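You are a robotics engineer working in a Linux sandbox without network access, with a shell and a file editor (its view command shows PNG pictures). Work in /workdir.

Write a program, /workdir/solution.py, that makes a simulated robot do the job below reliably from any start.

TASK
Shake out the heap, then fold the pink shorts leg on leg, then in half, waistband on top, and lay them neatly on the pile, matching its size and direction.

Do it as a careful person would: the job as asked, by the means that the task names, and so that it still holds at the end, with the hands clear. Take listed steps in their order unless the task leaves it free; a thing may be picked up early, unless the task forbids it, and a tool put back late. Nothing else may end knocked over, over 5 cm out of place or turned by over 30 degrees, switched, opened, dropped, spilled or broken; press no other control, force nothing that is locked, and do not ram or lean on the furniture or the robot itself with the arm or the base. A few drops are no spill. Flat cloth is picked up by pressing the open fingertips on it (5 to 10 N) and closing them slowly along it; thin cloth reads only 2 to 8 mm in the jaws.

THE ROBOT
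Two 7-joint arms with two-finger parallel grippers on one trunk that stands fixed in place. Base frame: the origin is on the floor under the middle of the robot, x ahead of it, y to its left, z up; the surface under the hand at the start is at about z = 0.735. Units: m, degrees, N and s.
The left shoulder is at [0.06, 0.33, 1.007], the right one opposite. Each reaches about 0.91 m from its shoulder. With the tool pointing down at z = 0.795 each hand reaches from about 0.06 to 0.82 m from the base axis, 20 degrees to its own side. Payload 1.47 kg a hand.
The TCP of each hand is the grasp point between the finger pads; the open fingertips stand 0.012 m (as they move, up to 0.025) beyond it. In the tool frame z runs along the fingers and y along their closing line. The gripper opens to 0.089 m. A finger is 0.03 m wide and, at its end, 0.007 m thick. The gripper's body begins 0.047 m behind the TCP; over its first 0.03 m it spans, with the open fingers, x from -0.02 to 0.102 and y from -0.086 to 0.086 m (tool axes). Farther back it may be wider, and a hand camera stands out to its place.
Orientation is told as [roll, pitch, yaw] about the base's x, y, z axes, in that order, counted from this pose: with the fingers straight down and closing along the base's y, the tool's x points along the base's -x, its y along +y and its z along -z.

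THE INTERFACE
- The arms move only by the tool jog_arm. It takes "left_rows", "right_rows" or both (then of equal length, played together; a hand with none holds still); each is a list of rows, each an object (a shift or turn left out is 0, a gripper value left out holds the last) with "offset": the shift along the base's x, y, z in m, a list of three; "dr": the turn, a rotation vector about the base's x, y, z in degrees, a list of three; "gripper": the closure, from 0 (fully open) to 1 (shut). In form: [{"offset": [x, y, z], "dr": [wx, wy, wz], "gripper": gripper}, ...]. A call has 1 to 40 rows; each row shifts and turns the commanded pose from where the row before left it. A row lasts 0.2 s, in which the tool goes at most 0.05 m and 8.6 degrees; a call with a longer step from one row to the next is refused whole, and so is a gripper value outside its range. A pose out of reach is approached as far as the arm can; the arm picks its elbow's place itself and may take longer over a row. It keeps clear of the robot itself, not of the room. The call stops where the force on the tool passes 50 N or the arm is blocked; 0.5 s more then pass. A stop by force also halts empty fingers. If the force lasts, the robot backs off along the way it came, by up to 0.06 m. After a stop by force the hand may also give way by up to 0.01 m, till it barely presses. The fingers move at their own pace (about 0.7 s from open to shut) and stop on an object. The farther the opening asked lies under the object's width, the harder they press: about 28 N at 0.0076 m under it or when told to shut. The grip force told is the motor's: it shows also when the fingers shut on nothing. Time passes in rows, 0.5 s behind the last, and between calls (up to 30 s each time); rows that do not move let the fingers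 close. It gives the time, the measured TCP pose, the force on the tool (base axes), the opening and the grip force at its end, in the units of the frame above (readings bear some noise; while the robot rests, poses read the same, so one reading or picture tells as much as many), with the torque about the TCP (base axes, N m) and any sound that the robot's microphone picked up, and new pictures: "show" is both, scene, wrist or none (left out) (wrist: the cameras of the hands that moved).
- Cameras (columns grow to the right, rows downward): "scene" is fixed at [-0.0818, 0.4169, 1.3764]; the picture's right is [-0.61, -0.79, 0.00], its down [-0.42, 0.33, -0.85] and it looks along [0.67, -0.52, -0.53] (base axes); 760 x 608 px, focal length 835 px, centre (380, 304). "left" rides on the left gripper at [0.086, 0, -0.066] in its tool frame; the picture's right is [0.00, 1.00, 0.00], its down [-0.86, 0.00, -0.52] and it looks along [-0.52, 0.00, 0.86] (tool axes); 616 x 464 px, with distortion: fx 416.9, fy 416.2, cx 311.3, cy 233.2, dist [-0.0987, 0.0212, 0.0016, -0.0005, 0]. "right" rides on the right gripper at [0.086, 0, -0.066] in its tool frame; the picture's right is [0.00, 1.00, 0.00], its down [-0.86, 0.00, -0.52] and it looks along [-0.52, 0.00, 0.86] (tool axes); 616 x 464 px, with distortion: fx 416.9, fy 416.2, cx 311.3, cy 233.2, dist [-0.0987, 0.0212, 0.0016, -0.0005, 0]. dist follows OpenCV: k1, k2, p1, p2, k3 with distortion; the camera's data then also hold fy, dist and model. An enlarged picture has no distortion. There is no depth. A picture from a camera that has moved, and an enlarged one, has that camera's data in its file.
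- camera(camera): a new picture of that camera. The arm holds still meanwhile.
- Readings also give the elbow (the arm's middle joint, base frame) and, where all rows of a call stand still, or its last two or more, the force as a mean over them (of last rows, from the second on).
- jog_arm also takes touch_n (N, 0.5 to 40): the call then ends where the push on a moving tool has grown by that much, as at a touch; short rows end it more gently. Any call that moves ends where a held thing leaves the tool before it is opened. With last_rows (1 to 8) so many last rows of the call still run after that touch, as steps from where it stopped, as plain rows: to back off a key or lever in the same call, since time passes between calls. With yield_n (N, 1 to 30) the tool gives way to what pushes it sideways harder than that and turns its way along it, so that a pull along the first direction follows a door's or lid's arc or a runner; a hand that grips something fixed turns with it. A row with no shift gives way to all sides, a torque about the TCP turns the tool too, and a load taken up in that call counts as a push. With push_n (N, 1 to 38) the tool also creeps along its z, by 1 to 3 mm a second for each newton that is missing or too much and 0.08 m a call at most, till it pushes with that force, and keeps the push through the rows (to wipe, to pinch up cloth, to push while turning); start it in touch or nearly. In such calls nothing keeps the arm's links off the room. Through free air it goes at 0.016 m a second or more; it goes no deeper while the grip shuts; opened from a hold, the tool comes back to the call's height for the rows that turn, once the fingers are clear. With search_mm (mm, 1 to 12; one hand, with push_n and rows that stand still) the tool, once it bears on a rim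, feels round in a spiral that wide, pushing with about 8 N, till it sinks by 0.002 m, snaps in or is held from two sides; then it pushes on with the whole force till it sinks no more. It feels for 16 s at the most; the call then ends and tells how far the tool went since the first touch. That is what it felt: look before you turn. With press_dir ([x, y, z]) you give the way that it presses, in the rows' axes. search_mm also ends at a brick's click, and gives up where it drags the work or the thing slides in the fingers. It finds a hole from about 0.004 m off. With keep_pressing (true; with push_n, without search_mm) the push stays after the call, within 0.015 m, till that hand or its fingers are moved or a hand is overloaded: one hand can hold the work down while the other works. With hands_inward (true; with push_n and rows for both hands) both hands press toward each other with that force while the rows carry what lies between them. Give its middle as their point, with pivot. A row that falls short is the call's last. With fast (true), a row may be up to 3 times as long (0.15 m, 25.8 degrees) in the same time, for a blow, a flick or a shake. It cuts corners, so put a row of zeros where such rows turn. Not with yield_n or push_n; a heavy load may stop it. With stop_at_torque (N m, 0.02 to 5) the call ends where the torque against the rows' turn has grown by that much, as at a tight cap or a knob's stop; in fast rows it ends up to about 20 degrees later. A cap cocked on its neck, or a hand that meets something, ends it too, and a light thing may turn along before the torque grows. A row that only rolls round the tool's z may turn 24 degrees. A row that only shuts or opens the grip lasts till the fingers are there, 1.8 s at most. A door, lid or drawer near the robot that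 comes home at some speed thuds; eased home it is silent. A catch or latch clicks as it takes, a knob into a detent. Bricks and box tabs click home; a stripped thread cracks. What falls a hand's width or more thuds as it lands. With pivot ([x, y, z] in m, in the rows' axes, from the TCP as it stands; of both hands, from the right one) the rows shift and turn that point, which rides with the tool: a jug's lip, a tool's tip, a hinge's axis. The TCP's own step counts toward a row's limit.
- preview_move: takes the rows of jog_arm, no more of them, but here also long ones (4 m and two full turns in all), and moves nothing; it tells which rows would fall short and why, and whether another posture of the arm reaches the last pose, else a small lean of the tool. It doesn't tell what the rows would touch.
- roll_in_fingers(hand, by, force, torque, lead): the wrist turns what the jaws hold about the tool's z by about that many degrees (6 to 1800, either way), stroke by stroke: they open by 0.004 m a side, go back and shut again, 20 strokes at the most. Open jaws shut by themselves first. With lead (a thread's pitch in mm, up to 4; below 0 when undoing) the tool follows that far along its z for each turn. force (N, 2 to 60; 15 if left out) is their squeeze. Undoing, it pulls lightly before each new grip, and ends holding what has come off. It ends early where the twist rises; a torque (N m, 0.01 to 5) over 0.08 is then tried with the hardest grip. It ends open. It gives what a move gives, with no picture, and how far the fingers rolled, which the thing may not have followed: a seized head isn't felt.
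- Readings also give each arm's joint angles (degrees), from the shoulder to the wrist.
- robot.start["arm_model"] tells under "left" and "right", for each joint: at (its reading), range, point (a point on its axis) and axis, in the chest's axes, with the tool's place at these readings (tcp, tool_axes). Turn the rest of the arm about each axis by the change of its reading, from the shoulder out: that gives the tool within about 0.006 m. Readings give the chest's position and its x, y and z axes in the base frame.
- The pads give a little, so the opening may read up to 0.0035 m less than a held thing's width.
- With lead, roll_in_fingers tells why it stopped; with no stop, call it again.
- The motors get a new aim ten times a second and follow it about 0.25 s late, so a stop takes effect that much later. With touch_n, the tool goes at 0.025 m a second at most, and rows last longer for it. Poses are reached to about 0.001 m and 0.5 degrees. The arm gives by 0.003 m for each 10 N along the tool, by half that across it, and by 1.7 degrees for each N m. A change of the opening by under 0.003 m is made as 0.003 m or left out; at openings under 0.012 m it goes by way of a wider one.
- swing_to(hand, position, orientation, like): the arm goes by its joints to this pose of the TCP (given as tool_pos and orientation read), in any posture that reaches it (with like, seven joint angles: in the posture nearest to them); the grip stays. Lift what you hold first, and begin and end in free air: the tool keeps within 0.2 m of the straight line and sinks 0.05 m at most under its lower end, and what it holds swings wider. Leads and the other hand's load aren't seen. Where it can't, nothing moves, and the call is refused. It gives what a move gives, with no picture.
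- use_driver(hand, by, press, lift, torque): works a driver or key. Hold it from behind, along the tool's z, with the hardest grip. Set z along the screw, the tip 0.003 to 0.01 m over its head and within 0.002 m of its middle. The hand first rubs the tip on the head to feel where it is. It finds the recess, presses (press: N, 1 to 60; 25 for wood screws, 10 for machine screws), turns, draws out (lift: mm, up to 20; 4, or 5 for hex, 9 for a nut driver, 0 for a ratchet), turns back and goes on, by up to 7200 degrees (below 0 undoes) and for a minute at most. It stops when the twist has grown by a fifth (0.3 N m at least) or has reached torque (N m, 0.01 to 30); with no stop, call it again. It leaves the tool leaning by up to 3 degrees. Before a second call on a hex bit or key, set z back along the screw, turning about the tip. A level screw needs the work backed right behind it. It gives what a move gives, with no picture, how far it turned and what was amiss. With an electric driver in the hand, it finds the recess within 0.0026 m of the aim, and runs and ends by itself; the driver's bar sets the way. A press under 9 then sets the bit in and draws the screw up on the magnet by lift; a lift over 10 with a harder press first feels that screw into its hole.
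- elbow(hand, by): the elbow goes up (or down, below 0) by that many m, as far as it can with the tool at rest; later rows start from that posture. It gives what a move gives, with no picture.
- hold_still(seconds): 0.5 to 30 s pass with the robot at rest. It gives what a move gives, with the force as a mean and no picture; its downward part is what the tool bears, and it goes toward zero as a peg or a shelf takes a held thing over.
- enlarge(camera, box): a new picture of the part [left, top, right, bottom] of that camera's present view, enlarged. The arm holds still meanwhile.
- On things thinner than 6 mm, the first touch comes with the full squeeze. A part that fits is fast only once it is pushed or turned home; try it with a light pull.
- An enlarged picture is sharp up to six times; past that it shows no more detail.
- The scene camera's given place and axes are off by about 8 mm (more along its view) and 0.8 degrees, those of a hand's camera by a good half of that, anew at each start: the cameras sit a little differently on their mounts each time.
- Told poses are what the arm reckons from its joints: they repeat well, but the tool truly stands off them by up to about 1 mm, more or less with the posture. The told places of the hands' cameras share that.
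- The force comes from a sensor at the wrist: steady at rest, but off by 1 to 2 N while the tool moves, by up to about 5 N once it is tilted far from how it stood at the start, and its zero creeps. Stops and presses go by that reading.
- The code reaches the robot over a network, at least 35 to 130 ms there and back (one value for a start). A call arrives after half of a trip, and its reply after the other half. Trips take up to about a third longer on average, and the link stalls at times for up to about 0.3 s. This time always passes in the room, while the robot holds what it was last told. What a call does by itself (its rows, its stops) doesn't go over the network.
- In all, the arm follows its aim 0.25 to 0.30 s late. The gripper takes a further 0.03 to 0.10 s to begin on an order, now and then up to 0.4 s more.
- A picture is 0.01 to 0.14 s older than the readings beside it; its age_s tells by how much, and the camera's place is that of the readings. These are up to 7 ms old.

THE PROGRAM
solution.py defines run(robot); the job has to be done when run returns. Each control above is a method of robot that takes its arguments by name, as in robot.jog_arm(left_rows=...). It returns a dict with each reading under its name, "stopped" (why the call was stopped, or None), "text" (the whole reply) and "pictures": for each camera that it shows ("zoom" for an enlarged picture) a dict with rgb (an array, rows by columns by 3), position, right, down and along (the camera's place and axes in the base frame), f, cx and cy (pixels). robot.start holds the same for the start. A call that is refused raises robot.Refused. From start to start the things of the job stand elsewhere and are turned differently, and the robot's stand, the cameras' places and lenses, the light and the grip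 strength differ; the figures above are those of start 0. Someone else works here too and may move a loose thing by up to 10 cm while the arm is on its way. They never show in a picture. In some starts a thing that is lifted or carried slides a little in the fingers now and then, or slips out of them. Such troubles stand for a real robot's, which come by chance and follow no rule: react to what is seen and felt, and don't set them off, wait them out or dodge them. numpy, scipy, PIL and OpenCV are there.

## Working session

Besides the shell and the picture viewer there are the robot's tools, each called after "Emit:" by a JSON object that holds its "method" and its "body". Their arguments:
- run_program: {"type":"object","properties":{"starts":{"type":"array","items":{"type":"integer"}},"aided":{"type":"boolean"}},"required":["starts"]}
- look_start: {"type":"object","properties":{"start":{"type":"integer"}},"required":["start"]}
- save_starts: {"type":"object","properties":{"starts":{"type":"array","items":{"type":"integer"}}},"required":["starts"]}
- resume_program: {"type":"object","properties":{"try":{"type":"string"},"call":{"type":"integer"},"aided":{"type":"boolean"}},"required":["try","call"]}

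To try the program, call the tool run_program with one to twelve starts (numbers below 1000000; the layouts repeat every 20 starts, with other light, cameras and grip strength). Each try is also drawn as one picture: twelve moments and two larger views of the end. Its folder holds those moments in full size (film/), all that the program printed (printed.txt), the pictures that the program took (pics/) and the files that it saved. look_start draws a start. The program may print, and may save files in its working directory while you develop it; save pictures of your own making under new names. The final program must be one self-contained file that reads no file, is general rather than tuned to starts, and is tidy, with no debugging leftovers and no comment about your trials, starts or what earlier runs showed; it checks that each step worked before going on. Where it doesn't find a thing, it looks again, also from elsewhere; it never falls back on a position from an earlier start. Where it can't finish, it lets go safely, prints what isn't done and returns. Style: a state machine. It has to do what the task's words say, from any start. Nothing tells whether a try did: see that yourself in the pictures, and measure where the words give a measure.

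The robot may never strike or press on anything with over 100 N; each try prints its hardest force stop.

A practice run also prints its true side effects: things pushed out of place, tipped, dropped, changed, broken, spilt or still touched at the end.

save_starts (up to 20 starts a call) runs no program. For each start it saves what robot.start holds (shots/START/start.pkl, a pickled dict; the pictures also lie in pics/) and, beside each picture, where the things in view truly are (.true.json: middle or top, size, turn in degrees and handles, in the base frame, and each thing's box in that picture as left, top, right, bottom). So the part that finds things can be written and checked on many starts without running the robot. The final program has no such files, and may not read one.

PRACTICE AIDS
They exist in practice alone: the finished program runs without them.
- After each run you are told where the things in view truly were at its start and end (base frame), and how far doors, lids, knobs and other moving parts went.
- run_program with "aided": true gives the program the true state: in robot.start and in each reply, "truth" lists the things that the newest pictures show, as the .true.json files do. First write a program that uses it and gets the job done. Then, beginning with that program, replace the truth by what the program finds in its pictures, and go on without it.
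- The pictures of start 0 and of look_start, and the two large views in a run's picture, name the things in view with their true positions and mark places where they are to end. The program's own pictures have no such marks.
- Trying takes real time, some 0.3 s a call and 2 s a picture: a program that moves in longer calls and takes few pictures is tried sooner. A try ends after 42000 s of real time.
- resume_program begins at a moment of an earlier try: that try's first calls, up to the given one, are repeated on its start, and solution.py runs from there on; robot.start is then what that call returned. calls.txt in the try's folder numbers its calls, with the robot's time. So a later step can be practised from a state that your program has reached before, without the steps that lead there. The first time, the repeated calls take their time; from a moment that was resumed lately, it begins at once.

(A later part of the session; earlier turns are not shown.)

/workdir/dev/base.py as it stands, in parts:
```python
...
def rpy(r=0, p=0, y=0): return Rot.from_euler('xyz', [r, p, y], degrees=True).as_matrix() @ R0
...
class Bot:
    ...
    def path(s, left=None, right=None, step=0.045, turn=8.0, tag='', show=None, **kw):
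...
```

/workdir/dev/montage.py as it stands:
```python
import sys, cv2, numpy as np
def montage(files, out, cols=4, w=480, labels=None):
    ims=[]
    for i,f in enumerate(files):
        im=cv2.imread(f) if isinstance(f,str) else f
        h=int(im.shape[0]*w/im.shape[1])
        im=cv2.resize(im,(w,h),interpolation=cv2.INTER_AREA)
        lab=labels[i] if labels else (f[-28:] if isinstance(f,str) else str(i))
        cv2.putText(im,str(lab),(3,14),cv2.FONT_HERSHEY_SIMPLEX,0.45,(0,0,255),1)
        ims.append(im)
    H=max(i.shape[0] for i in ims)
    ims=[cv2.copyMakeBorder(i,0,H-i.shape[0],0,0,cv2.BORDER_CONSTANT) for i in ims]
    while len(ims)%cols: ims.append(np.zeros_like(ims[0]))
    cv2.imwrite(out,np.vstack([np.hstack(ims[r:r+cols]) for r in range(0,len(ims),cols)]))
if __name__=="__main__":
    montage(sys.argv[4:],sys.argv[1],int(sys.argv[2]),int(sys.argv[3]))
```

Emit:
{"method": "run_program", "body": {"starts": [0], "aided": true}}

```text
start 0: the program ran to its end; ended at 17 s after 6 calls; force stops 0; side effects: pyjama shorts is still touched; picture: runs/003_start0/film.png
truly, at the start (base frame, m): pink pyjama shorts middle [0.497, 0.094, 0.768], its own corners (two of the hem, then the upper outer ends) [[0.487, 0.048, 0.736], [0.616, 0.057, 0.736], [0.615, 0.162, 0.74], [0.467, 0.187, 0.737]], the middle of its top edge [0.573, 0.114, 0.736], 18% lying open; folded shorts middle [0.432, -0.254, 0.759], turned -88.0 degrees; folded shorts middle [0.424, -0.255, 0.743], turned -91.0 degrees
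truly, at the end (base frame, m): pink pyjama shorts middle [0.492, 0.098, 1.046], its own corners (two of the hem, then the upper outer ends) [[0.431, 0.138, 0.823], [0.631, 0.071, 0.992], [0.596, 0.12, 0.993], [0.493, 0.102, 0.959]], the middle of its top edge [0.576, 0.095, 1.053], 12% lying open; folded shorts middle [0.432, -0.254, 0.759], turned -88.0 degrees; folded shorts middle [0.424, -0.255, 0.743], turned -91.0 degrees
6], [0.437, 0.004, 0.773], [0.662, 0.069, 0.742], [0.603, 0.188, 0.749]], 'top_z': 0.831, 'own_corners': [[0.485, 0.049, 0.736], [0.634, 0.064, 0.737], [0.615, 0.167, 0.748], [0.481, 0.188, 0.737]], 'lies_open': 0.17, 'neck': [0.584, 0.11, 0.736]}
#5  t=16.1 real=152 
    l [0.4967, 0.0999, 1.0933] [0.2, 0.0, -0.2] w 0.0189 F [-0.2, -0.2, -2.5] q [136, -33, -83, 90, -33, 93, -128]
    r [0.506, -0.229, 1.1733] [0.0, 25.3, -0.1] w 0.0889 F [0.4, 0.2, -1.3] q [20, 38, -33, 28, 25, 142, -174]
    truth {'centre': [0.489, 0.095, 1.028], 'corners': [[0.395, 0.12, 0.844], [0.432, 0.027, 1.036], [0.644, 0.076, 0.985], [0.576, 0.17, 1.0]], 'top_z': 1.136, 'own_corners': [[0.418, 0.147, 0.814], [0.627, 0.074, 0.967], [0.588, 0.117, 0.968], [0.483, 0.101, 0.942]], 'lies_open': 0.12, 'neck': [0.572, 0.092, 1.029]}
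#6  t=17.2 real=176 STOP stopped in row 3 (right hand): the arm was blocked; the commanded pose is now the measured one
    l [0.4971, 0.1042, 1.1143] [-0.2, -4.2, -0.1] w 0.0189 F [0.0, -0.6, -1.3] q [131, -30, -78, 91, -33, 91, -128]
    r [0.5034, -0.2296, 1.1716] [4.2, 28.4, -1.4] w 0.0889 F [0.7, 0.5, -1.1] q [15, 40, -31, 24, 31, 145, -169]
    truth {'centre': [0.492, 0.098, 1.048], 'corners': [[0.416, 0.142, 0.917], [0.422, 0.038, 1.029], [0.616, 0.046, 1.059], [0.59, 0.162, 1.02]], 'top_z': 1.154, 'own_corners': [[0.431, 0.142, 0.827], [0.604, 0.065, 0.985], [0.594, 0.112, 0.993], [0.492, 0.099, 0.961]], 'lies_open': 0.11, 'neck': [0.576, 0.094, 1.055]}
t: 17.2
left_tool_pos: [0.4971, 0.1042, 1.1143]
left_orientation: [-0.2, -4.2, -0.1]
left_wrist_force: [0.0, -0.6, -1.3]
left_torque: [0.04, 0.0, 0.0]
left_grip_width: 0.0189
left_grasp_force: 27.6
left_joint angles: [131.0, -30.8, -78.8, 91.6, -33.4, 91.6, -128.9]
left_elbow: [0.191, 0.4029, 1.264]
right_tool_pos: [0.5034, -0.2296, 1.1716]
right_orientation: [4.2, 28.4, -1.4]
right_wrist_force: [0.7, 0.5, -1.1]
right_torque: [-0.02, 0.19, 0.03]
right_grip_width: 0.0889
right_grasp_force: 0.0
right_joint angles: [15.3, 40.3, -31.2, 24.8, 31.8, 145.2, -169.9]
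right_elbow: [0.283, -0.2972, 1.2008]
left joints allow a turn about the tool's z of: [60.0, -360.0]
right joints allow a turn about the tool's z of: [350.0, -10.0]
the right wrist leant on something, up to 60 N
chest position: [-0.0002, 0.0004, 1.007]
chest axes: [[1.0, 0.0001, 0.0002], [-0.0001, 1.0, -0.0002], [-0.0002, 0.0002, 1.0]]
stops so far: 1
stopped in row 3 (right hand): the arm was blocked; the commanded pose is now the measured one
```

```bash
cd /workdir; ls -R runs/003_start0; head -c 5000 runs/003_start0/printed.txt; cat runs/003_start0/calls.txt | cut -c1-200; python3 dev/montage.py /tmp/m.jpg 4 480 runs/003_start0/pics/*.png
```

```text
runs/003_start0:
calls.txt
film
film.png
pics
printed.txt
solution.py

runs/003_start0/film:
00_0s.png
01_2s.png
02_2s.png
03_11s.png
04_11s.png
05_14s.png
06_14s.png
07_16s.png
08_16s.png
09_17s.png
10_17s.png
11_17s.png

runs/003_start0/pics:
000_left.json
000_left.png
000_right.json
000_right.png
000_scene.json
000_scene.png
001_left.json
001_left.png
001_right.json
001_right.png
001_scene.json
001_scene.png
005_left.json
005_left.png
005_scene.json
005_scene.png
006_left.json
006_left.png
006_scene.json
006_scene.png
007_left.json
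007_left.png
007_right.json
007_right.png
007_scene.json
007_scene.png
/workdir/runs/003_start0 ['.link', 'solution.py', 'printed.txt', 'pics']
[{'name': 'pink pyjama shorts', 'centre': [0.497, 0.094, 0.768], 'corners': [[0.392, 0.149, 0.736], [0.423, 0.001, 0.769], [0.646, 0.056, 0.737], [0.621, 0.175, 0.738]], 'top_z': 0.85, 'own_corners': [[0.487, 0.048, 0.736], [0.616, 0.057, 0.736], [0.615, 0.162, 0.74], [0.467, 0.187, 0.737]], 'lies_open': 0.18, 'neck': [0.573, 0.114, 0.736]}, {'name': 'folded shorts', 'centre': [0.432, -0.254, 0.759], 'size': [0.317, 0.278, 0.016], 'yaw': -88.0, 'tilt': 0, 'foot_top_z': [0.751, 0.767]}, {'name': 'folded shorts', 'centre': [0.424, -0.255, 0.743], 'size': [0.317, 0.278, 0.016], 'yaw': -91.0, 'tilt': 0, 'foot_top_z': [0.732, 0.753]}]
#1  t=1.9 real=5 
    l [0.5201, 0.3441, 1.1798] [0.1, 22.3, 0.3] w 0.0889 F [0.3, 0.2, 0.2] q [162, -42, -117, 25, -38, 143, -166]
    r [0.5062, -0.2299, 1.1741] [0.0, 25.1, 0.0] w 0.0889 F [0.0, -0.5, -0.9] q [20, 38, -33, 28, 24, 141, -175]
    truth {'centre': [0.497, 0.094, 0.768], 'corners': [[0.392, 0.149, 0.736], [0.423, 0.001, 0.769], [0.646, 0.056, 0.737], [0.621, 0.175, 0.738]], 'top_z': 0.85, 'own_corners': [[0.487, 0.048, 0.736], [0.616, 0.057, 0.736], [0.615, 0.162, 0.74], [0.467, 0.187, 0.737]], 'lies_open': 0.18, 'neck': [0.573, 0.114, 0.736]}
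t: 1.9
left_tool_pos: [0.5201, 0.3441, 1.1798]
left_orientation: [0.1, 22.3, 0.3]
left_wrist_force: [0.3, 0.2, 0.2]
left_torque: [0.01, 0.03, 0.01]
left_grip_width: 0.0889
left_grasp_force: 0.1
left_joint angles: [162.3, -42.2, -117.7, 25.9, -38.5, 143.9, -166.1]
left_elbow: [0.2789, 0.3509, 1.208]
left hand out of reach, approached as far as the arm can: row 5 (row 5: the arm is stretched; short by 0.03 m and 4.0 degrees)
right_tool_pos: [0.5062, -0.2299, 1.1741]
right_orientation: [0.0, 25.1, 0.0]
right_wrist_force: [0.0, -0.5, -0.9]
right_torque: [0.04, 0.06, -0.02]
right_grip_width: 0.0889
right_grasp_force: 0.0
right_joint angles: [20.5, 38.0, -33.8, 28.2, 24.9, 141.9, -175.1]
right_elbow: [0.271, -0.2819, 1.2109]
left joints allow a turn about the tool's z of: [10.0, -350.0]
right joints allow a turn about the tool's z of: [350.0, 0.0]
chest position: [-0.0, 0.0002, 1.007]
chest axes: [[1.0, -0.0002, 0.0002], [0.0002, 1.0, -0.0001], [-0.0002, 0.0001, 1.0]]
#2  t=4.6 real=9 
    l [0.4994, 0.1, 0.9002] [0.4, 0.2, -0.1] w 0.0889 F [-0.2, -0.2, 0.1] q [137, -41, -96, 113, -45, 68, -120]
    r [0.506, -0.229, 1.1734] [0.0, 25.3, -0.1] w 0.0889 F [0.3, 0.3, -1.1] q [20, 38, -33, 28, 25, 142, -175]
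    truth {'centre': [0.497, 0.094, 0.768], 'corners': [[0.392, 0.149, 0.736], [0.423, 0.001, 0.769], [0.646, 0.056, 0.737], [0.621, 0.175, 0.738]], 'top_z': 0.85, 'own_corners': [[0.487, 0.048, 0.736], [0.616, 0.057, 0.736], [0.615, 0.162, 0.74], [0.467, 0.187, 0.737]], 'lies_open': 0.18, 'neck': [0.573, 0.114, 0.736]}
#3  t=10.8 real=49 STOP stopped in row 8 (left hand): the force on the tool changed by as much as was asked; the commanded pose now lies on the row's line, as far along as the tool got
    l [0.5011, 0.0995, 0.7752] [0.1, 0.1, -0.1] w 0.0889 F [0.3, 0.1, 2.3] q [146, -49, -113, 117, -57, 55, -114]
    r [0.5059, -0.229, 1.1733] [0.0, 25.3, -0.1] w 0.0889 F [0.4, 0.3, -1.2] q [20, 38, -33, 28, 25, 142, -174]
    truth {'centre': [0.5, 0.094, 0.761], 'corners': [[0.391, 0.148, 0.736], [0.426, 0.0, 0.771], [0.653, 0.059, 0.741], [0.615, 0.186, 0.742]], 'top_z': 0.828, 'own_corners': [[0.487, 0.048, 0.736], [0.624, 0.059, 0.736], [0.62, 0.163, 0.743], [0.468, 0.187, 0.737]], 'lies_open': 0.18, 'neck': [0.577, 0.113, 0.736]}
t: 10.8
left_tool_pos: [0.5011, 0.0995, 0.7752]
left_orientation: [0.1, 0.1, -0.1]
left_wrist_force: [0.3, 0.1, 2.3]
left_torque: [-0.03, 0.01, 0.02]
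left_grip_width: 0.0889
left_grasp_force: 0.3
left_joint angles: [146.7, -49.3, -113.1, 117.7, -57.8, 55.6, -114.6]
left_elbow: [0.2832, 0.4189, 1.1821]
right_tool_pos: [0.5059, -0.229, 1.1733]
right_orientation: [0.0, 25.3, -0.1]
right_wrist_force: [0.4, 0.3, -1.2]
right_torque: [-0.04, 0.14, 0.03]
right_grip_width: 0.0889
right_grasp_force: 0.0
right_joint angles: [20.5, 38.1, -33.7, 28.2, 25.0, 142.0, -174.9]
right_elbow: [0.2721, -0.2821, 1.2108]
left joints allow a turn about the tool's z of: [60.0, -310.0]
chest position: [-0.0, 0.0002, 1.007]
chest axes: [[1.0, 0.0, 0.0001], [0.0, 1.0, 0.0], [-0.0001, 0.0, 1.0]]
stopped in row 8 (left hand): the force on the tool changed by as much as was asked; the commanded pose now lies on the row's line, as far along as the tool got
#4 grip t=13.6 real=101 
    l [0.5037, 0.0999, 0.7816] [0.1, -0.4, 0.2] w 0.0262 F [1.6, 2.3, 14.2] q [146, -48, -112, 117, -57, 55, -114]
    r [0.5058, -0.2289, 1.1734] [0.0, 25.3, -0.1] w 0.0889 F [0.7, 0.2, -1.3] q [20, 38, -33, 28, 25, 142, -174]
    truth {'centre': [0.501, 0.094, 0.761], 'corners': [[0.382, 0.139, 0.736], [0.437, 0.004, 0.773], [0.662, 0.069, 0.742], [0.603, 0.188, 0.749]], 'top_z': 0.831, 'own_corners': [[0.485, 0.049, 0.736], [0.634, 0.064, 0.737], [0.615, 0.167, 0.748], [0.481, 0.11 1.9 s jog_arm
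2 4.6 s jog_arm
3 10.8 s jog_arm
4 13.6 s jog_arm
5 16.1 s jog_arm
6 17.2 s jog_arm
```

View /workdir/runs/003_start0/film.png

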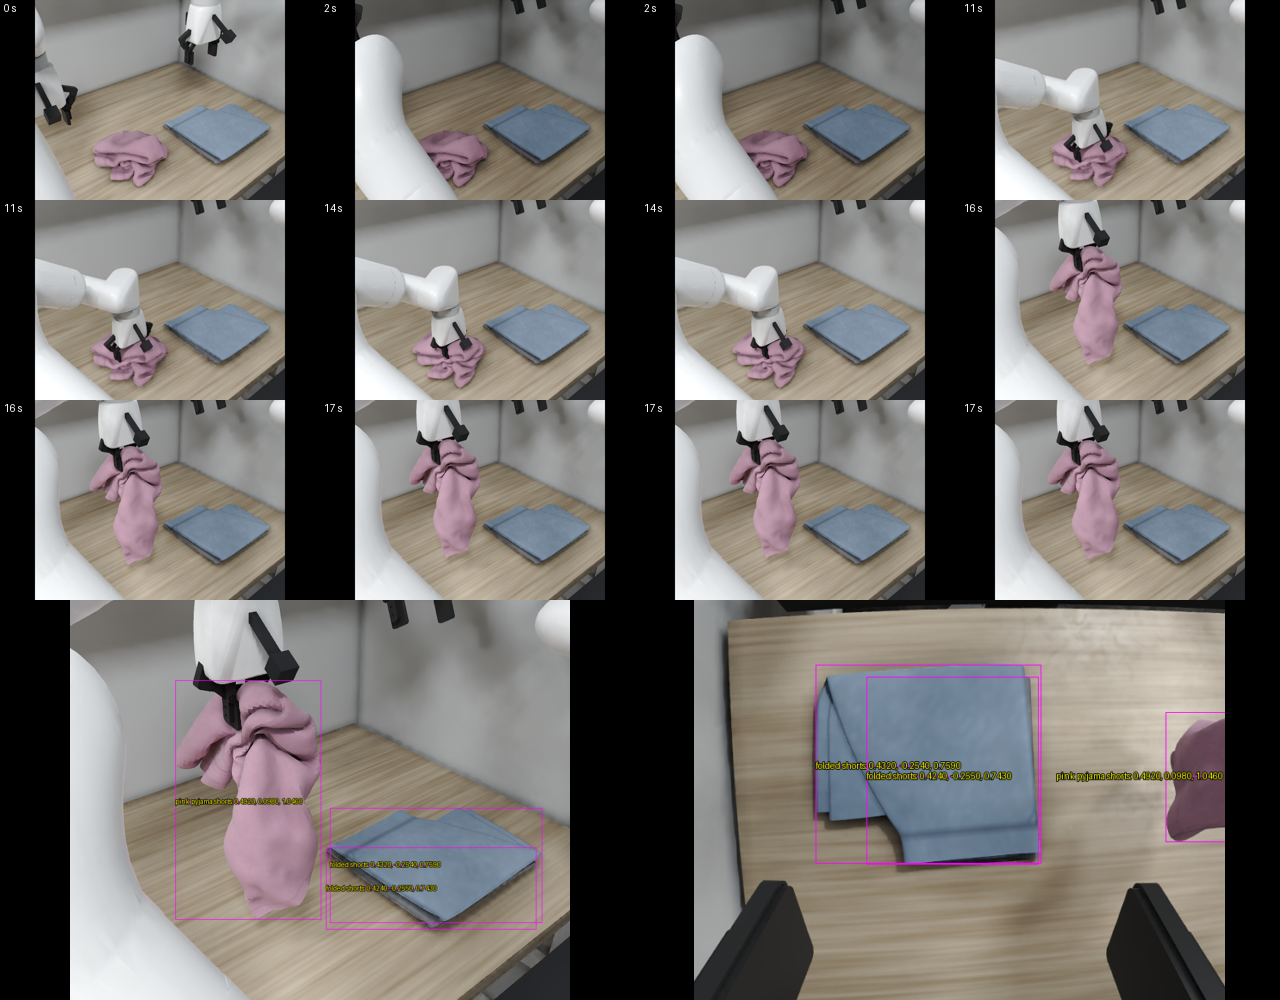

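View /tmp/m.jpg

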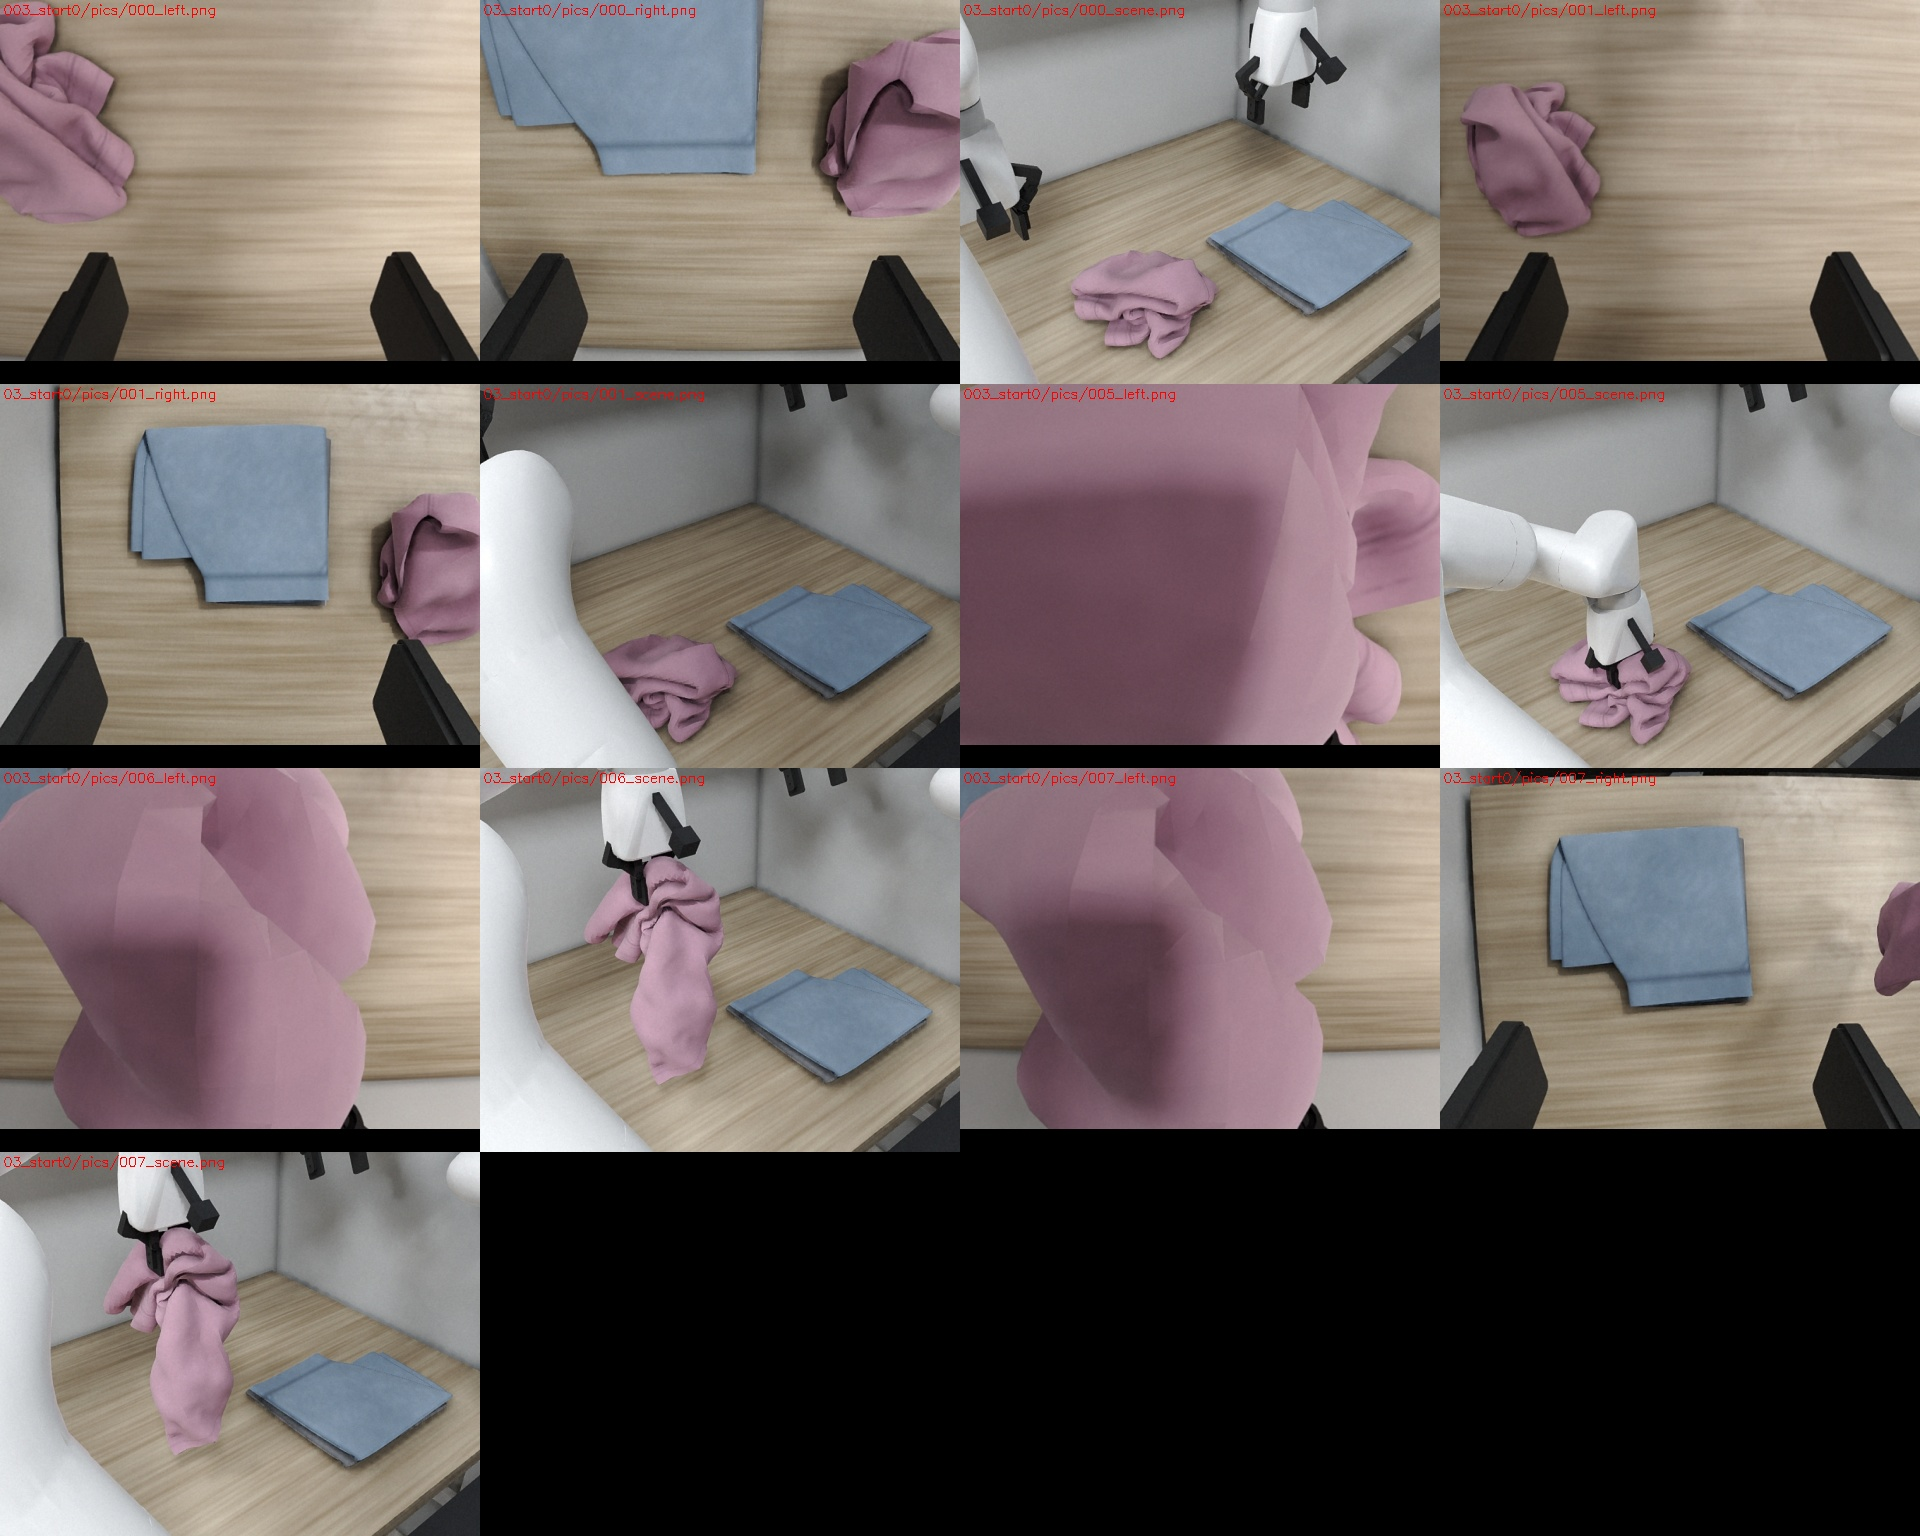

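```bash
cd /workdir; which gcc g++ cc clang tcc rustc go as ld; python3 -c "
import pkgutil; print(sorted(m.name for m in pkgutil.iter_modules() if 'site-packages' in str(m.module_finder) or 'dist-packages' in str(m.module_finder)))"; python3 -V; lscpu | head -20; python3 -c "import cv2; print(hasattr(cv2,'ml'), hasattr(cv2,'dnn'), hasattr(cv2,'ximgproc'))"; df -h /workdir /tmp
cat > dev/e2.py <<'E'
def run(robot):
    b = Bot(robot)
    b.path(left=[([0.42, 0.42, 0.98], rpy())], right=[([0.42, -0.15, 0.98], rpy())])
    b.path(left=[([0.58, 0.42, 0.98], rpy(0, -50, 0))], right=[([0.58, -0.15, 0.98], rpy(0, -50, 0))], show='wrist')
    b.path(left=[([0.58, 0.52, 0.98], rpy(0, -80, 30))], right=[([0.58, -0.15, 0.98], rpy(0, -80, 0))], show='wrist')
    b.path(left=[([0.45, 0.72, 0.98], rpy(0, -70, 70))], right=[([0.45, 0.0, 0.98], rpy(0, -75, 70))], show='wrist')
    b.path(left=[([0.5, 0.52, 0.98], rpy(0, -50, 0))], right=[([0.5, -0.2, 0.98], rpy(0, -50, 0))])
    b.path(left=[([0.42, 0.3, 0.98], rpy(0, -70, -60))], right=[([0.45, -0.3, 0.98], rpy(0, -10, 0))], show='wrist')
E
cat dev/base.py dev/e2.py > solution.py
```

```text
['OpenGL', 'PIL', 'absl', 'etils', 'fsspec', 'glfw', 'importlib_resources', 'mujoco', 'numpy', 'scipy', 'typing_extensions', 'zipp']
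Python 3.13.15
True True False
Filesystem      Size  Used Avail Use% Mounted on
/dev/vda        252G  1.5G   80G   2% /
/dev/vda        252G  1.5G   80G   2% /
which: no gcc in (/usr/local/sbin:/usr/local/bin:/usr/sbin:/usr/bin:/sbin:/bin)
which: no g++ in (/usr/local/sbin:/usr/local/bin:/usr/sbin:/usr/bin:/sbin:/bin)
which: no cc in (/usr/local/sbin:/usr/local/bin:/usr/sbin:/usr/bin:/sbin:/bin)
which: no clang in (/usr/local/sbin:/usr/local/bin:/usr/sbin:/usr/bin:/sbin:/bin)
which: no tcc in (/usr/local/sbin:/usr/local/bin:/usr/sbin:/usr/bin:/sbin:/bin)
which: no rustc in (/usr/local/sbin:/usr/local/bin:/usr/sbin:/usr/bin:/sbin:/bin)
which: no go in (/usr/local/sbin:/usr/local/bin:/usr/sbin:/usr/bin:/sbin:/bin)
which: no as in (/usr/local/sbin:/usr/local/bin:/usr/sbin:/usr/bin:/sbin:/bin)
which: no ld in (/usr/local/sbin:/usr/local/bin:/usr/sbin:/usr/bin:/sbin:/bin)
bash: lscpu: command not found
```

Emit:
{"method": "run_program", "body": {"starts": [0,1,2,3], "aided": true}}

```text
start 0: the program ran to its end; ended at 11 s after 6 calls; force stops 0; side effects: none; picture: runs/004_start0/film.png
truly, at the start (base frame, m): pink pyjama shorts middle [0.497, 0.094, 0.768], its own corners (two of the hem, then the upper outer ends) [[0.487, 0.048, 0.736], [0.616, 0.057, 0.736], [0.615, 0.162, 0.74], [0.467, 0.187, 0.737]], the middle of its top edge [0.573, 0.114, 0.736], 18% lying open; folded shorts middle [0.432, -0.254, 0.759], turned -88.0 degrees; folded shorts middle [0.424, -0.255, 0.743], turned -91.0 degrees
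truly, at the end (base frame, m): pink pyjama shorts middle [0.497, 0.094, 0.768], its own corners (two of the hem, then the upper outer ends) [[0.487, 0.048, 0.736], [0.616, 0.057, 0.736], [0.615, 0.162, 0.74], [0.467, 0.187, 0.737]], the middle of its top edge [0.573, 0.114, 0.736], 18% lying open; folded shorts middle [0.432, -0.254, 0.759], turned -88.0 degrees; folded shorts middle [0.424, -0.255, 0.743], turned -91.0 degrees
1] w 0.0889 F [0.1, -0.4, 2.7] q [38, -1, -11, 141, -140, 45, -25]
    truth {'centre': [0.497, 0.094, 0.768], 'corners': [[0.392, 0.149, 0.736], [0.423, 0.001, 0.769], [0.646, 0.056, 0.737], [0.621, 0.175, 0.738]], 'top_z': 0.85, 'own_corners': [[0.487, 0.048, 0.736], [0.616, 0.057, 0.736], [0.615, 0.162, 0.74], [0.467, 0.187, 0.737]], 'lies_open': 0.18, 'neck': [0.573, 0.114, 0.736]}
#4  t=8.2 real=18 STOP stopped in row 1 (right hand): the arm was blocked (forearm on something outside); the commanded pose is now the measured one
    l [0.5808, 0.5195, 0.9801] [-0.8, -79.8, 30.8] w 0.0889 F [-0.6, -1.2, 1.5] q [70, -49, -85, 145, -157, 58, -60]
    r [0.5796, -0.1519, 0.9804] [-7.6, -79.7, 7.2] w 0.0889 F [0.2, -0.5, 2.5] q [113, -30, -83, 144, -143, 63, -48]
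    truth {'centre': [0.497, 0.094, 0.768], 'corners': [[0.392, 0.149, 0.736], [0.423, 0.001, 0.769], [0.646, 0.056, 0.737], [0.621, 0.175, 0.738]], 'top_z': 0.85, 'own_corners': [[0.487, 0.048, 0.736], [0.616, 0.057, 0.736], [0.615, 0.162, 0.74], [0.467, 0.187, 0.737]], 'lies_open': 0.18, 'neck': [0.573, 0.114, 0.736]}
#5  t=9.2 real=20 STOP stopped in row 2 (right hand): the arm was blocked (forearm on something outside); the commanded pose is now the measured one
    l [0.5782, 0.5223, 0.9809] [0.8, -79.1, 28.9] w 0.0889 F [-1.4, 1.0, 2.3] q [69, -48, -85, 145, -157, 56, -61]
    r [0.5777, -0.1486, 0.9822] [-6.9, -79.4, 7.0] w 0.0889 F [-1.6, 0.4, 3.7] q [112, -30, -82, 144, -143, 62, -49]
    truth {'centre': [0.497, 0.094, 0.768], 'corners': [[0.392, 0.149, 0.736], [0.423, 0.001, 0.769], [0.646, 0.056, 0.737], [0.621, 0.175, 0.738]], 'top_z': 0.85, 'own_corners': [[0.487, 0.048, 0.736], [0.616, 0.057, 0.736], [0.615, 0.162, 0.74], [0.467, 0.187, 0.737]], 'lies_open': 0.18, 'neck': [0.573, 0.114, 0.736]}
#6  t=11.0 real=23 STOP stopped in row 2 (right hand): the arm was blocked (forearm on something outside); the commanded pose is now the measured one
    l [0.5774, 0.516, 0.9807] [1.2, -79.1, 27.1] w 0.0889 F [-0.6, -1.0, 1.5] q [68, -49, -84, 145, -158, 55, -61]
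    r [0.5703, -0.1407, 0.9845] [-8.2, -78.2, 9.3] w 0.0889 F [0.0, 0.0, 2.4] q [110, -27, -79, 144, -140, 59, -48]
    truth {'centre': [0.497, 0.094, 0.768], 'corners': [[0.392, 0.149, 0.736], [0.423, 0.001, 0.769], [0.646, 0.056, 0.737], [0.621, 0.175, 0.738]], 'top_z': 0.85, 'own_corners': [[0.487, 0.048, 0.736], [0.616, 0.057, 0.736], [0.615, 0.162, 0.74], [0.467, 0.187, 0.737]], 'lies_open': 0.18, 'neck': [0.573, 0.114, 0.736]}

start 1: the program ran to its end; ended at 15 s after 6 calls; force stops 0; side effects: none; picture: runs/004_start1/film.png
truly, at the start (base frame, m): pink pyjama shorts middle [0.509, 0.087, 0.769], its own corners (two of the hem, then the upper outer ends) [[0.465, 0.066, 0.736], [0.577, 0.055, 0.736], [0.587, 0.049, 0.761], [0.47, 0.049, 0.757]], the middle of its top edge [0.592, 0.088, 0.779], 18% lying open; folded shorts middle [0.455, -0.206, 0.759], turned -77.0 degrees; folded shorts middle [0.45, -0.201, 0.743], turned -80.0 degrees
truly, at the end (base frame, m): pink pyjama shorts middle [0.509, 0.087, 0.769], its own corners (two of the hem, then the upper outer ends) [[0.465, 0.066, 0.736], [0.577, 0.055, 0.736], [0.587, 0.049, 0.761], [0.47, 0.049, 0.757]], the middle of its top edge [0.592, 0.088, 0.779], 18% lying open; folded shorts middle [0.455, -0.206, 0.759], turned -77.0 degrees
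, -80.2, 0.7] w 0.0888 F [0.3, 0.8, 1.5] q [26, -1, 0, 141, -141, 45, -24]
    truth {'centre': [0.509, 0.087, 0.769], 'corners': [[0.46, 0.199, 0.738], [0.369, 0.008, 0.764], [0.639, 0.025, 0.768], [0.568, 0.202, 0.75]], 'top_z': 0.834, 'own_corners': [[0.465, 0.066, 0.736], [0.577, 0.055, 0.736], [0.587, 0.049, 0.761], [0.47, 0.049, 0.757]], 'lies_open': 0.18, 'neck': [0.592, 0.088, 0.779]}
#4  t=11.5 real=22 STOP stopped in row 6 (right hand): the arm was blocked (forearm on something outside); the commanded pose is now the measured one
    l [0.5236, 0.6067, 0.9792] [-2.6, -75.7, 49.8] w 0.0888 F [-2.8, -0.6, -2.0] q [52, 50, -81, 151, 4, -45, -129]
    r [0.5256, -0.0719, 0.991] [-11.4, -78.6, 41.4] w 0.0888 F [0.0, 2.2, 1.6] q [98, -23, -70, 144, -173, 35, -30]
    truth {'centre': [0.509, 0.087, 0.769], 'corners': [[0.46, 0.199, 0.738], [0.369, 0.008, 0.764], [0.639, 0.025, 0.768], [0.568, 0.202, 0.75]], 'top_z': 0.834, 'own_corners': [[0.465, 0.066, 0.736], [0.577, 0.055, 0.736], [0.587, 0.049, 0.761], [0.47, 0.049, 0.757]], 'lies_open': 0.18, 'neck': [0.592, 0.088, 0.779]}
#5  t=13.6 real=25 STOP stopped in row 7 (right hand): the arm was blocked (forearm on something outside); the commanded pose is now the measured one
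    l [0.5043, 0.5344, 0.9815] [2.4, -54.6, 6.6] w 0.0888 F [-3.2, 0.0, 0.2] q [62, 11, -112, 144, -74, -40, -128]
    r [0.5036, -0.1757, 0.9813] [1.0, -55.3, 4.6] w 0.0888 F [-0.4, 1.3, 1.0] q [61, -26, -42, 149, -108, 24, -74]
    truth {'centre': [0.509, 0.087, 0.769], 'corners': [[0.46, 0.199, 0.738], [0.369, 0.008, 0.764], [0.639, 0.025, 0.768], [0.568, 0.202, 0.75]], 'top_z': 0.834, 'own_corners': [[0.465, 0.066, 0.736], [0.577, 0.055, 0.736], [0.587, 0.049, 0.761], [0.47, 0.049, 0.757]], 'lies_open': 0.18, 'neck': [0.592, 0.088, 0.779]}
#6  t=15.3 real=29 STOP stopped in row 2 (right hand): the arm was blocked (forearm on something outside); the commanded pose is now the measured one
    l [0.5021, 0.5205, 0.981] [1.9, -55.4, 3.7] w 0.0888 F [-2.5, 0.1, -0.1] q [62, 10, -111, 145, -74, -43, -130]
    r [0.5004, -0.1788, 0.9803] [0.1, -53.2, 5.4] w 0.0888 F [0.2, 1.5, 1.2] q [56, -25, -38, 149, -103, 21, -79]
    truth {'centre': [0.509, 0.087, 0.769], 'corners': [[0.46, 0.199, 0.738], [0.369, 0.008, 0.764], [0.639, 0.025, 0.768], [0.568, 0.202, 0.75]], 'top_z': 0.834, 'own_corners': [[0.465, 0.066, 0.736], [0.577, 0.055, 0.736], [0.587, 0.049, 0.761], [0.47, 0.049, 0.757]], 'lies_open': 0.18, 'neck': [0.592, 0.088, 0.779]}

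start 2: the program ran to its end; ended at 11 s after 6 calls; force stops 0; side effects: pressed on wallx- with the arm or base; picture: runs/004_start2/film.png
truly, at the start (base frame, m): pink pyjama shorts middle [0.509, 0.087, 0.769], its own corners (two of the hem, then the upper outer ends) [[0.465, 0.066, 0.736], [0.577, 0.055, 0.736], [0.587, 0.05, 0.761], [0.47, 0.049, 0.757]], the middle of its top edge [0.592, 0.088, 0.779], 18% lying open; folded shorts middle [0.492, -0.277, 0.759], turned -104.0 degrees; folded shorts middle [0.492, -0.266, 0.743], turned -107.0 degrees
truly, at the end (base frame, m): pink pyjama shorts middle [0.509, 0.087, 0.769], its own corners (two of the hem, then the upper outer ends) [[0.465, 0.066, 0.736], [0.577, 0.055, 0.736], [0.587, 0.05, 0.761], [0.47, 0.049, 0.757]], the middle of its top edge [0.592, 0.088, 0.779], 18% lying open; folded shorts middle [0.492, -0.277, 0.759], turned -104.0 degrees; folded shorts middle [0.492, -0.266, 0.743], turned -107.0 degrees
0.6] w 0.0888 F [0.1, -0.7, 0.1] q [6, -1, 21, 141, -140, 45, -24]
    truth {'centre': [0.509, 0.087, 0.769], 'corners': [[0.46, 0.199, 0.738], [0.369, 0.008, 0.764], [0.639, 0.026, 0.768], [0.568, 0.202, 0.75]], 'top_z': 0.834, 'own_corners': [[0.465, 0.066, 0.736], [0.577, 0.055, 0.736], [0.587, 0.05, 0.761], [0.47, 0.049, 0.757]], 'lies_open': 0.18, 'neck': [0.592, 0.088, 0.779]}
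#4  t=9.0 real=22 STOP stopped in row 6 (right hand): the arm was blocked (forearm on something outside); the commanded pose is now the measured one
    l [0.5215, 0.607, 0.9814] [-4.2, -75.5, 51.3] w 0.0888 F [1.2, 0.7, -0.8] q [61, -66, -81, 149, -150, 73, -75]
    r [0.5175, -0.0672, 0.9773] [-37.8, -73.0, 71.4] w 0.0888 F [0.3, -0.3, -0.2] q [102, -27, -75, 144, -175, 33, -41]
    truth {'centre': [0.509, 0.087, 0.769], 'corners': [[0.46, 0.199, 0.738], [0.369, 0.008, 0.764], [0.639, 0.026, 0.768], [0.568, 0.202, 0.75]], 'top_z': 0.834, 'own_corners': [[0.465, 0.066, 0.736], [0.577, 0.055, 0.736], [0.587, 0.05, 0.761], [0.47, 0.049, 0.757]], 'lies_open': 0.18, 'neck': [0.592, 0.088, 0.779]}
#5  t=10.0 real=23 STOP stopped in row 2 (right hand): the arm was blocked (forearm on something outside); the commanded pose is now the measured one
    l [0.5211, 0.6054, 0.981] [-2.2, -75.3, 49.0] w 0.0888 F [1.3, 1.4, -0.9] q [61, -66, -81, 149, -149, 73, -76]
    r [0.516, -0.0666, 0.9782] [-37.4, -72.8, 71.0] w 0.0888 F [0.4, -1.0, -0.5] q [102, -27, -74, 144, -174, 33, -41]
    truth {'centre': [0.509, 0.087, 0.769], 'corners': [[0.46, 0.199, 0.738], [0.369, 0.008, 0.764], [0.639, 0.026, 0.768], [0.568, 0.202, 0.75]], 'top_z': 0.834, 'own_corners': [[0.465, 0.066, 0.736], [0.577, 0.055, 0.736], [0.587, 0.05, 0.761], [0.47, 0.049, 0.757]], 'lies_open': 0.18, 'neck': [0.592, 0.088, 0.779]}
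#6  t=10.9 real=26 STOP stopped in row 2 (right hand): the arm was blocked (forearm on something outside); the commanded pose is now the measured one
    l [0.5187, 0.6013, 0.9808] [-2.3, -75.0, 47.7] w 0.0888 F [0.7, 1.4, -0.5] q [60, -66, -81, 150, -149, 71, -77]
    r [0.5122, -0.0661, 0.9784] [-35.2, -72.2, 69.0] w 0.0888 F [-0.3, 0.4, 0.1] q [100, -27, -73, 144, -172, 31, -42]
    truth {'centre': [0.509, 0.087, 0.769], 'corners': [[0.46, 0.199, 0.738], [0.369, 0.008, 0.764], [0.639, 0.026, 0.768], [0.568, 0.202, 0.75]], 'top_z': 0.834, 'own_corners': [[0.465, 0.066, 0.736], [0.577, 0.055, 0.736], [0.587, 0.05, 0.761], [0.47, 0.049, 0.757]], 'lies_open': 0.18, 'neck': [0.592, 0.088, 0.779]}

start 3: the program ran to its end; ended at 13 s after 6 calls; force stops 0; side effects: none; picture: runs/004_start3/film.png
truly, at the start (base frame, m): pink pyjama shorts middle [0.509, 0.087, 0.769], its own corners (two of the hem, then the upper outer ends) [[0.465, 0.066, 0.736], [0.577, 0.055, 0.736], [0.587, 0.049, 0.761], [0.47, 0.049, 0.757]], the middle of its top edge [0.592, 0.088, 0.779], 18% lying open; folded shorts middle [0.485, -0.289, 0.759], turned -95.0 degrees; folded shorts middle [0.477, -0.284, 0.743], turned -97.0 degrees
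truly, at the end (base frame, m): pink pyjama shorts middle [0.509, 0.087, 0.769], its own corners (two of the hem, then the upper outer ends) [[0.465, 0.066, 0.736], [0.577, 0.055, 0.736], [0.587, 0.049, 0.761], [0.47, 0.049, 0.757]], the middle of its top edge [0.592, 0.088, 0.779], 18% lying open; folded shorts middle [0.485, -0.289, 0.759], turned -95.0 degrees; folded shorts middle [0.477, -0.284, 0.743], turned -97.0 degrees
8, -80.3, 29.0] w 0.0888 F [-0.6, 0.1, -0.6] q [71, -66, -86, 146, -161, 64, -74]
    r [0.5797, -0.1493, 0.9802] [-0.4, -80.0, 0.2] w 0.0888 F [-0.4, 0.4, -0.5] q [13, -1, 13, 141, -140, 45, -24]
    truth {'centre': [0.509, 0.087, 0.769], 'corners': [[0.46, 0.199, 0.738], [0.369, 0.008, 0.764], [0.639, 0.025, 0.768], [0.568, 0.202, 0.75]], 'top_z': 0.834, 'own_corners': [[0.465, 0.066, 0.736], [0.577, 0.055, 0.736], [0.587, 0.049, 0.761], [0.47, 0.049, 0.757]], 'lies_open': 0.18, 'neck': [0.592, 0.088, 0.779]}
#4  t=9.1 real=20 STOP stopped in row 6 (right hand): the arm was blocked (forearm on something outside); the commanded pose is now the measured one
    l [0.5225, 0.6075, 0.9807] [-3.6, -75.5, 50.6] w 0.0888 F [-1.2, -0.1, -0.2] q [61, -65, -82, 148, -150, 73, -75]
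    r [0.5252, -0.0848, 0.9909] [-13.2, -78.3, 43.0] w 0.0888 F [0.0, 0.8, -0.5] q [94, -24, -68, 145, -175, 34, -29]
    truth {'centre': [0.509, 0.087, 0.769], 'corners': [[0.46, 0.199, 0.738], [0.369, 0.008, 0.764], [0.639, 0.025, 0.768], [0.568, 0.202, 0.75]], 'top_z': 0.834, 'own_corners': [[0.465, 0.066, 0.736], [0.577, 0.055, 0.736], [0.587, 0.049, 0.761], [0.47, 0.049, 0.757]], 'lies_open': 0.18, 'neck': [0.592, 0.088, 0.779]}
#5  t=11.1 real=22 
    l [0.5006, 0.5191, 0.9798] [0.1, -50.2, -0.1] w 0.0888 F [-0.6, 0.2, -0.3] q [46, -59, -78, 145, -84, 22, -154]
    r [0.4995, -0.2006, 0.9799] [-0.1, -50.2, 0.3] w 0.0888 F [-0.4, 0.3, -0.2] q [55, -27, -37, 150, -92, 25, -86]
    truth {'centre': [0.509, 0.087, 0.769], 'corners': [[0.46, 0.199, 0.738], [0.369, 0.008, 0.764], [0.639, 0.025, 0.768], [0.568, 0.202, 0.75]], 'top_z': 0.834, 'own_corners': [[0.465, 0.066, 0.736], [0.577, 0.055, 0.736], [0.587, 0.049, 0.761], [0.47, 0.049, 0.757]], 'lies_open': 0.18, 'neck': [0.592, 0.088, 0.779]}
#6  t=12.9 real=26 STOP stopped in row 3 (right hand): the arm was blocked (forearm on something outside); the commanded pose is now the measured one
    l [0.4928, 0.497, 0.9802] [-1.5, -51.9, -4.5] w 0.0888 F [0.0, -0.5, -0.1] q [45, -64, -79, 148, -80, 22, -162]
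    r [0.4948, -0.2047, 0.9756] [-1.6, -46.1, 2.0] w 0.0888 F [-0.4, 0.3, -0.1] q [51, -26, -35, 150, -82, 24, -97]
    truth {'centre': [0.509, 0.087, 0.769], 'corners': [[0.46, 0.199, 0.738], [0.369, 0.008, 0.764], [0.639, 0.025, 0.768], [0.568, 0.202, 0.75]], 'top_z': 0.834, 'own_corners': [[0.465, 0.066, 0.736], [0.577, 0.055, 0.736], [0.587, 0.049, 0.761], [0.47, 0.049, 0.757]], 'lies_open': 0.18, 'neck': [0.592, 0.088, 0.779]}
```

```bash
cd /workdir; ls -la --time-style=full-iso runs/*/solution.py runs/*/printed.txt runs/*/film.png runs/*/pics/000_scene.png; grep '^#' runs/00[4-7]*/printed.txt
```

```text
-rw-r--r-- 1 agent agent  579816 1970-01-01 00:00:00.000000000 +0000 runs/002_start7/pics/000_scene.png
-rw-r--r-- 1 agent agent 1006424 1970-01-01 00:00:00.000000000 +0000 runs/003_start0/film.png
-rw-r--r-- 1 agent agent  679849 1970-01-01 00:00:00.000000000 +0000 runs/003_start0/pics/000_scene.png
-rw-r--r-- 1 agent agent    7314 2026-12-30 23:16:51.600653670 +0000 runs/003_start0/printed.txt
-rw-r--r-- 1 agent agent    4860 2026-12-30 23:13:54.752465715 +0000 runs/003_start0/solution.py
-rw-r--r-- 1 agent agent  718875 1970-01-01 00:00:00.000000000 +0000 runs/004_start0/film.png
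-rw-r--r-- 1 agent agent  679849 1970-01-01 00:00:00.000000000 +0000 runs/004_start0/pics/000_scene.png
-rw-r--r-- 1 agent agent    3812 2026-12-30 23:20:26.936661540 +0000 runs/004_start0/printed.txt
-rw-r--r-- 1 agent agent    4890 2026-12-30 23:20:03.140240588 +0000 runs/004_start0/solution.py
-rw-r--r-- 1 agent agent  865392 1970-01-01 00:00:00.000000000 +0000 runs/004_start1/film.png
-rw-r--r-- 1 agent agent  693220 1970-01-01 00:00:00.000000000 +0000 runs/004_start1/pics/000_scene.png
-rw-r--r-- 1 agent agent    3797 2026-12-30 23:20:28.484661597 +0000 runs/004_start1/printed.txt
-rw-r--r-- 1 agent agent    4890 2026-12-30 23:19:59.038558602 +0000 runs/004_start1/solution.py
-rw-r--r-- 1 agent agent  790435 1970-01-01 00:00:00.000000000 +0000 runs/004_start2/film.png
-rw-r--r-- 1 agent agent  737431 1970-01-01 00:00:00.000000000 +0000 runs/004_start2/pics/000_scene.png
-rw-r--r-- 1 agent agent    3805 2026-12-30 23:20:28.932661613 +0000 runs/004_start2/printed.txt
-rw-r--r-- 1 agent agent    4890 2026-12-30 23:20:02.662752366 +0000 runs/004_start2/solution.py
-rw-r--r-- 1 agent agent  748647 1970-01-01 00:00:00.000000000 +0000 runs/004_start3/film.png
-rw-r--r-- 1 agent agent  700422 1970-01-01 00:00:00.000000000 +0000 runs/004_start3/pics/000_scene.png
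-rw-r--r-- 1 agent agent    3676 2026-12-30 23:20:21.160661329 +0000 runs/004_start3/printed.txt
-rw-r--r-- 1 agent agent    4890 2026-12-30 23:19:53.833106712 +0000 runs/004_start3/solution.py
runs/004_start0/printed.txt:#1  t=1.3 real=2 
runs/004_start0/printed.txt:#2  t=3.6 real=8 
runs/004_start0/printed.txt:#3  t=5.8 real=13 
runs/004_start0/printed.txt:#4  t=8.2 real=18 STOP stopped in row 1 (right hand): the arm was blocked (forearm on something outside); the commanded pose is now the measured one
runs/004_start0/printed.txt:#5  t=9.2 real=20 STOP stopped in row 2 (right hand): the arm was blocked (forearm on something outside); the commanded pose is now the measured one
runs/004_start0/printed.txt:#6  t=11.0 real=23 STOP stopped in row 2 (right hand): the arm was blocked (forearm on something outside); the commanded pose is now the measured one
runs/004_start1/printed.txt:#1  t=2.8 real=4 
runs/004_start1/printed.txt:#2  t=5.9 real=11 
runs/004_start1/printed.txt:#3  t=8.2 real=16 
runs/004_start1/printed.txt:#4  t=11.5 real=22 STOP stopped in row 6 (right hand): the arm was blocked (forearm on something outside); the commanded pose is now the measured one
runs/004_start1/printed.txt:#5  t=13.6 real=25 STOP stopped in row 7 (right hand): the arm was blocked (forearm on something outside); the commanded pose is now the measured one
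runs/004_start1/printed.txt:#6  t=15.3 real=29 STOP stopped in row 2 (right hand): the arm was blocked (forearm on something outside); the commanded pose is now the measured one
runs/004_start2/printed.txt:#1  t=1.9 real=2 
runs/004_start2/printed.txt:#2  t=3.9 real=7 
runs/004_start2/printed.txt:#3  t=5.9 real=12 
runs/004_start2/printed.txt:#4  t=9.0 real=22 STOP stopped in row 6 (right hand): the arm was blocked (forearm on something outside); the commanded pose is now the measured one
runs/004_start2/printed.txt:#5  t=10.0 real=23 STOP stopped in row 2 (right hand): the arm was blocked (forearm on something outside); the commanded pose is now the measured one
runs/004_start2/printed.txt:#6  t=10.9 real=26 STOP stopped in row 2 (right hand): the arm was blocked (forearm on something outside); the commanded pose is now the measured one
runs/004_start3/printed.txt:#1  t=1.6 real=4 
runs/004_start3/printed.txt:#2  t=3.7 real=8 
runs/004_start3/printed.txt:#3  t=5.6 real=13 
runs/004_start3/printed.txt:#4  t=9.1 real=20 STOP stopped in row 6 (right hand): the arm was blocked (forearm on something outside); the commanded pose is now the measured one
runs/004_start3/printed.txt:#5  t=11.1 real=22 
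runs/004_start3/printed.txt:#6  t=12.9 real=26 STOP stopped in row 3 (right hand): the arm was blocked (forearm on something outside); the commanded pose is now the measured one
```

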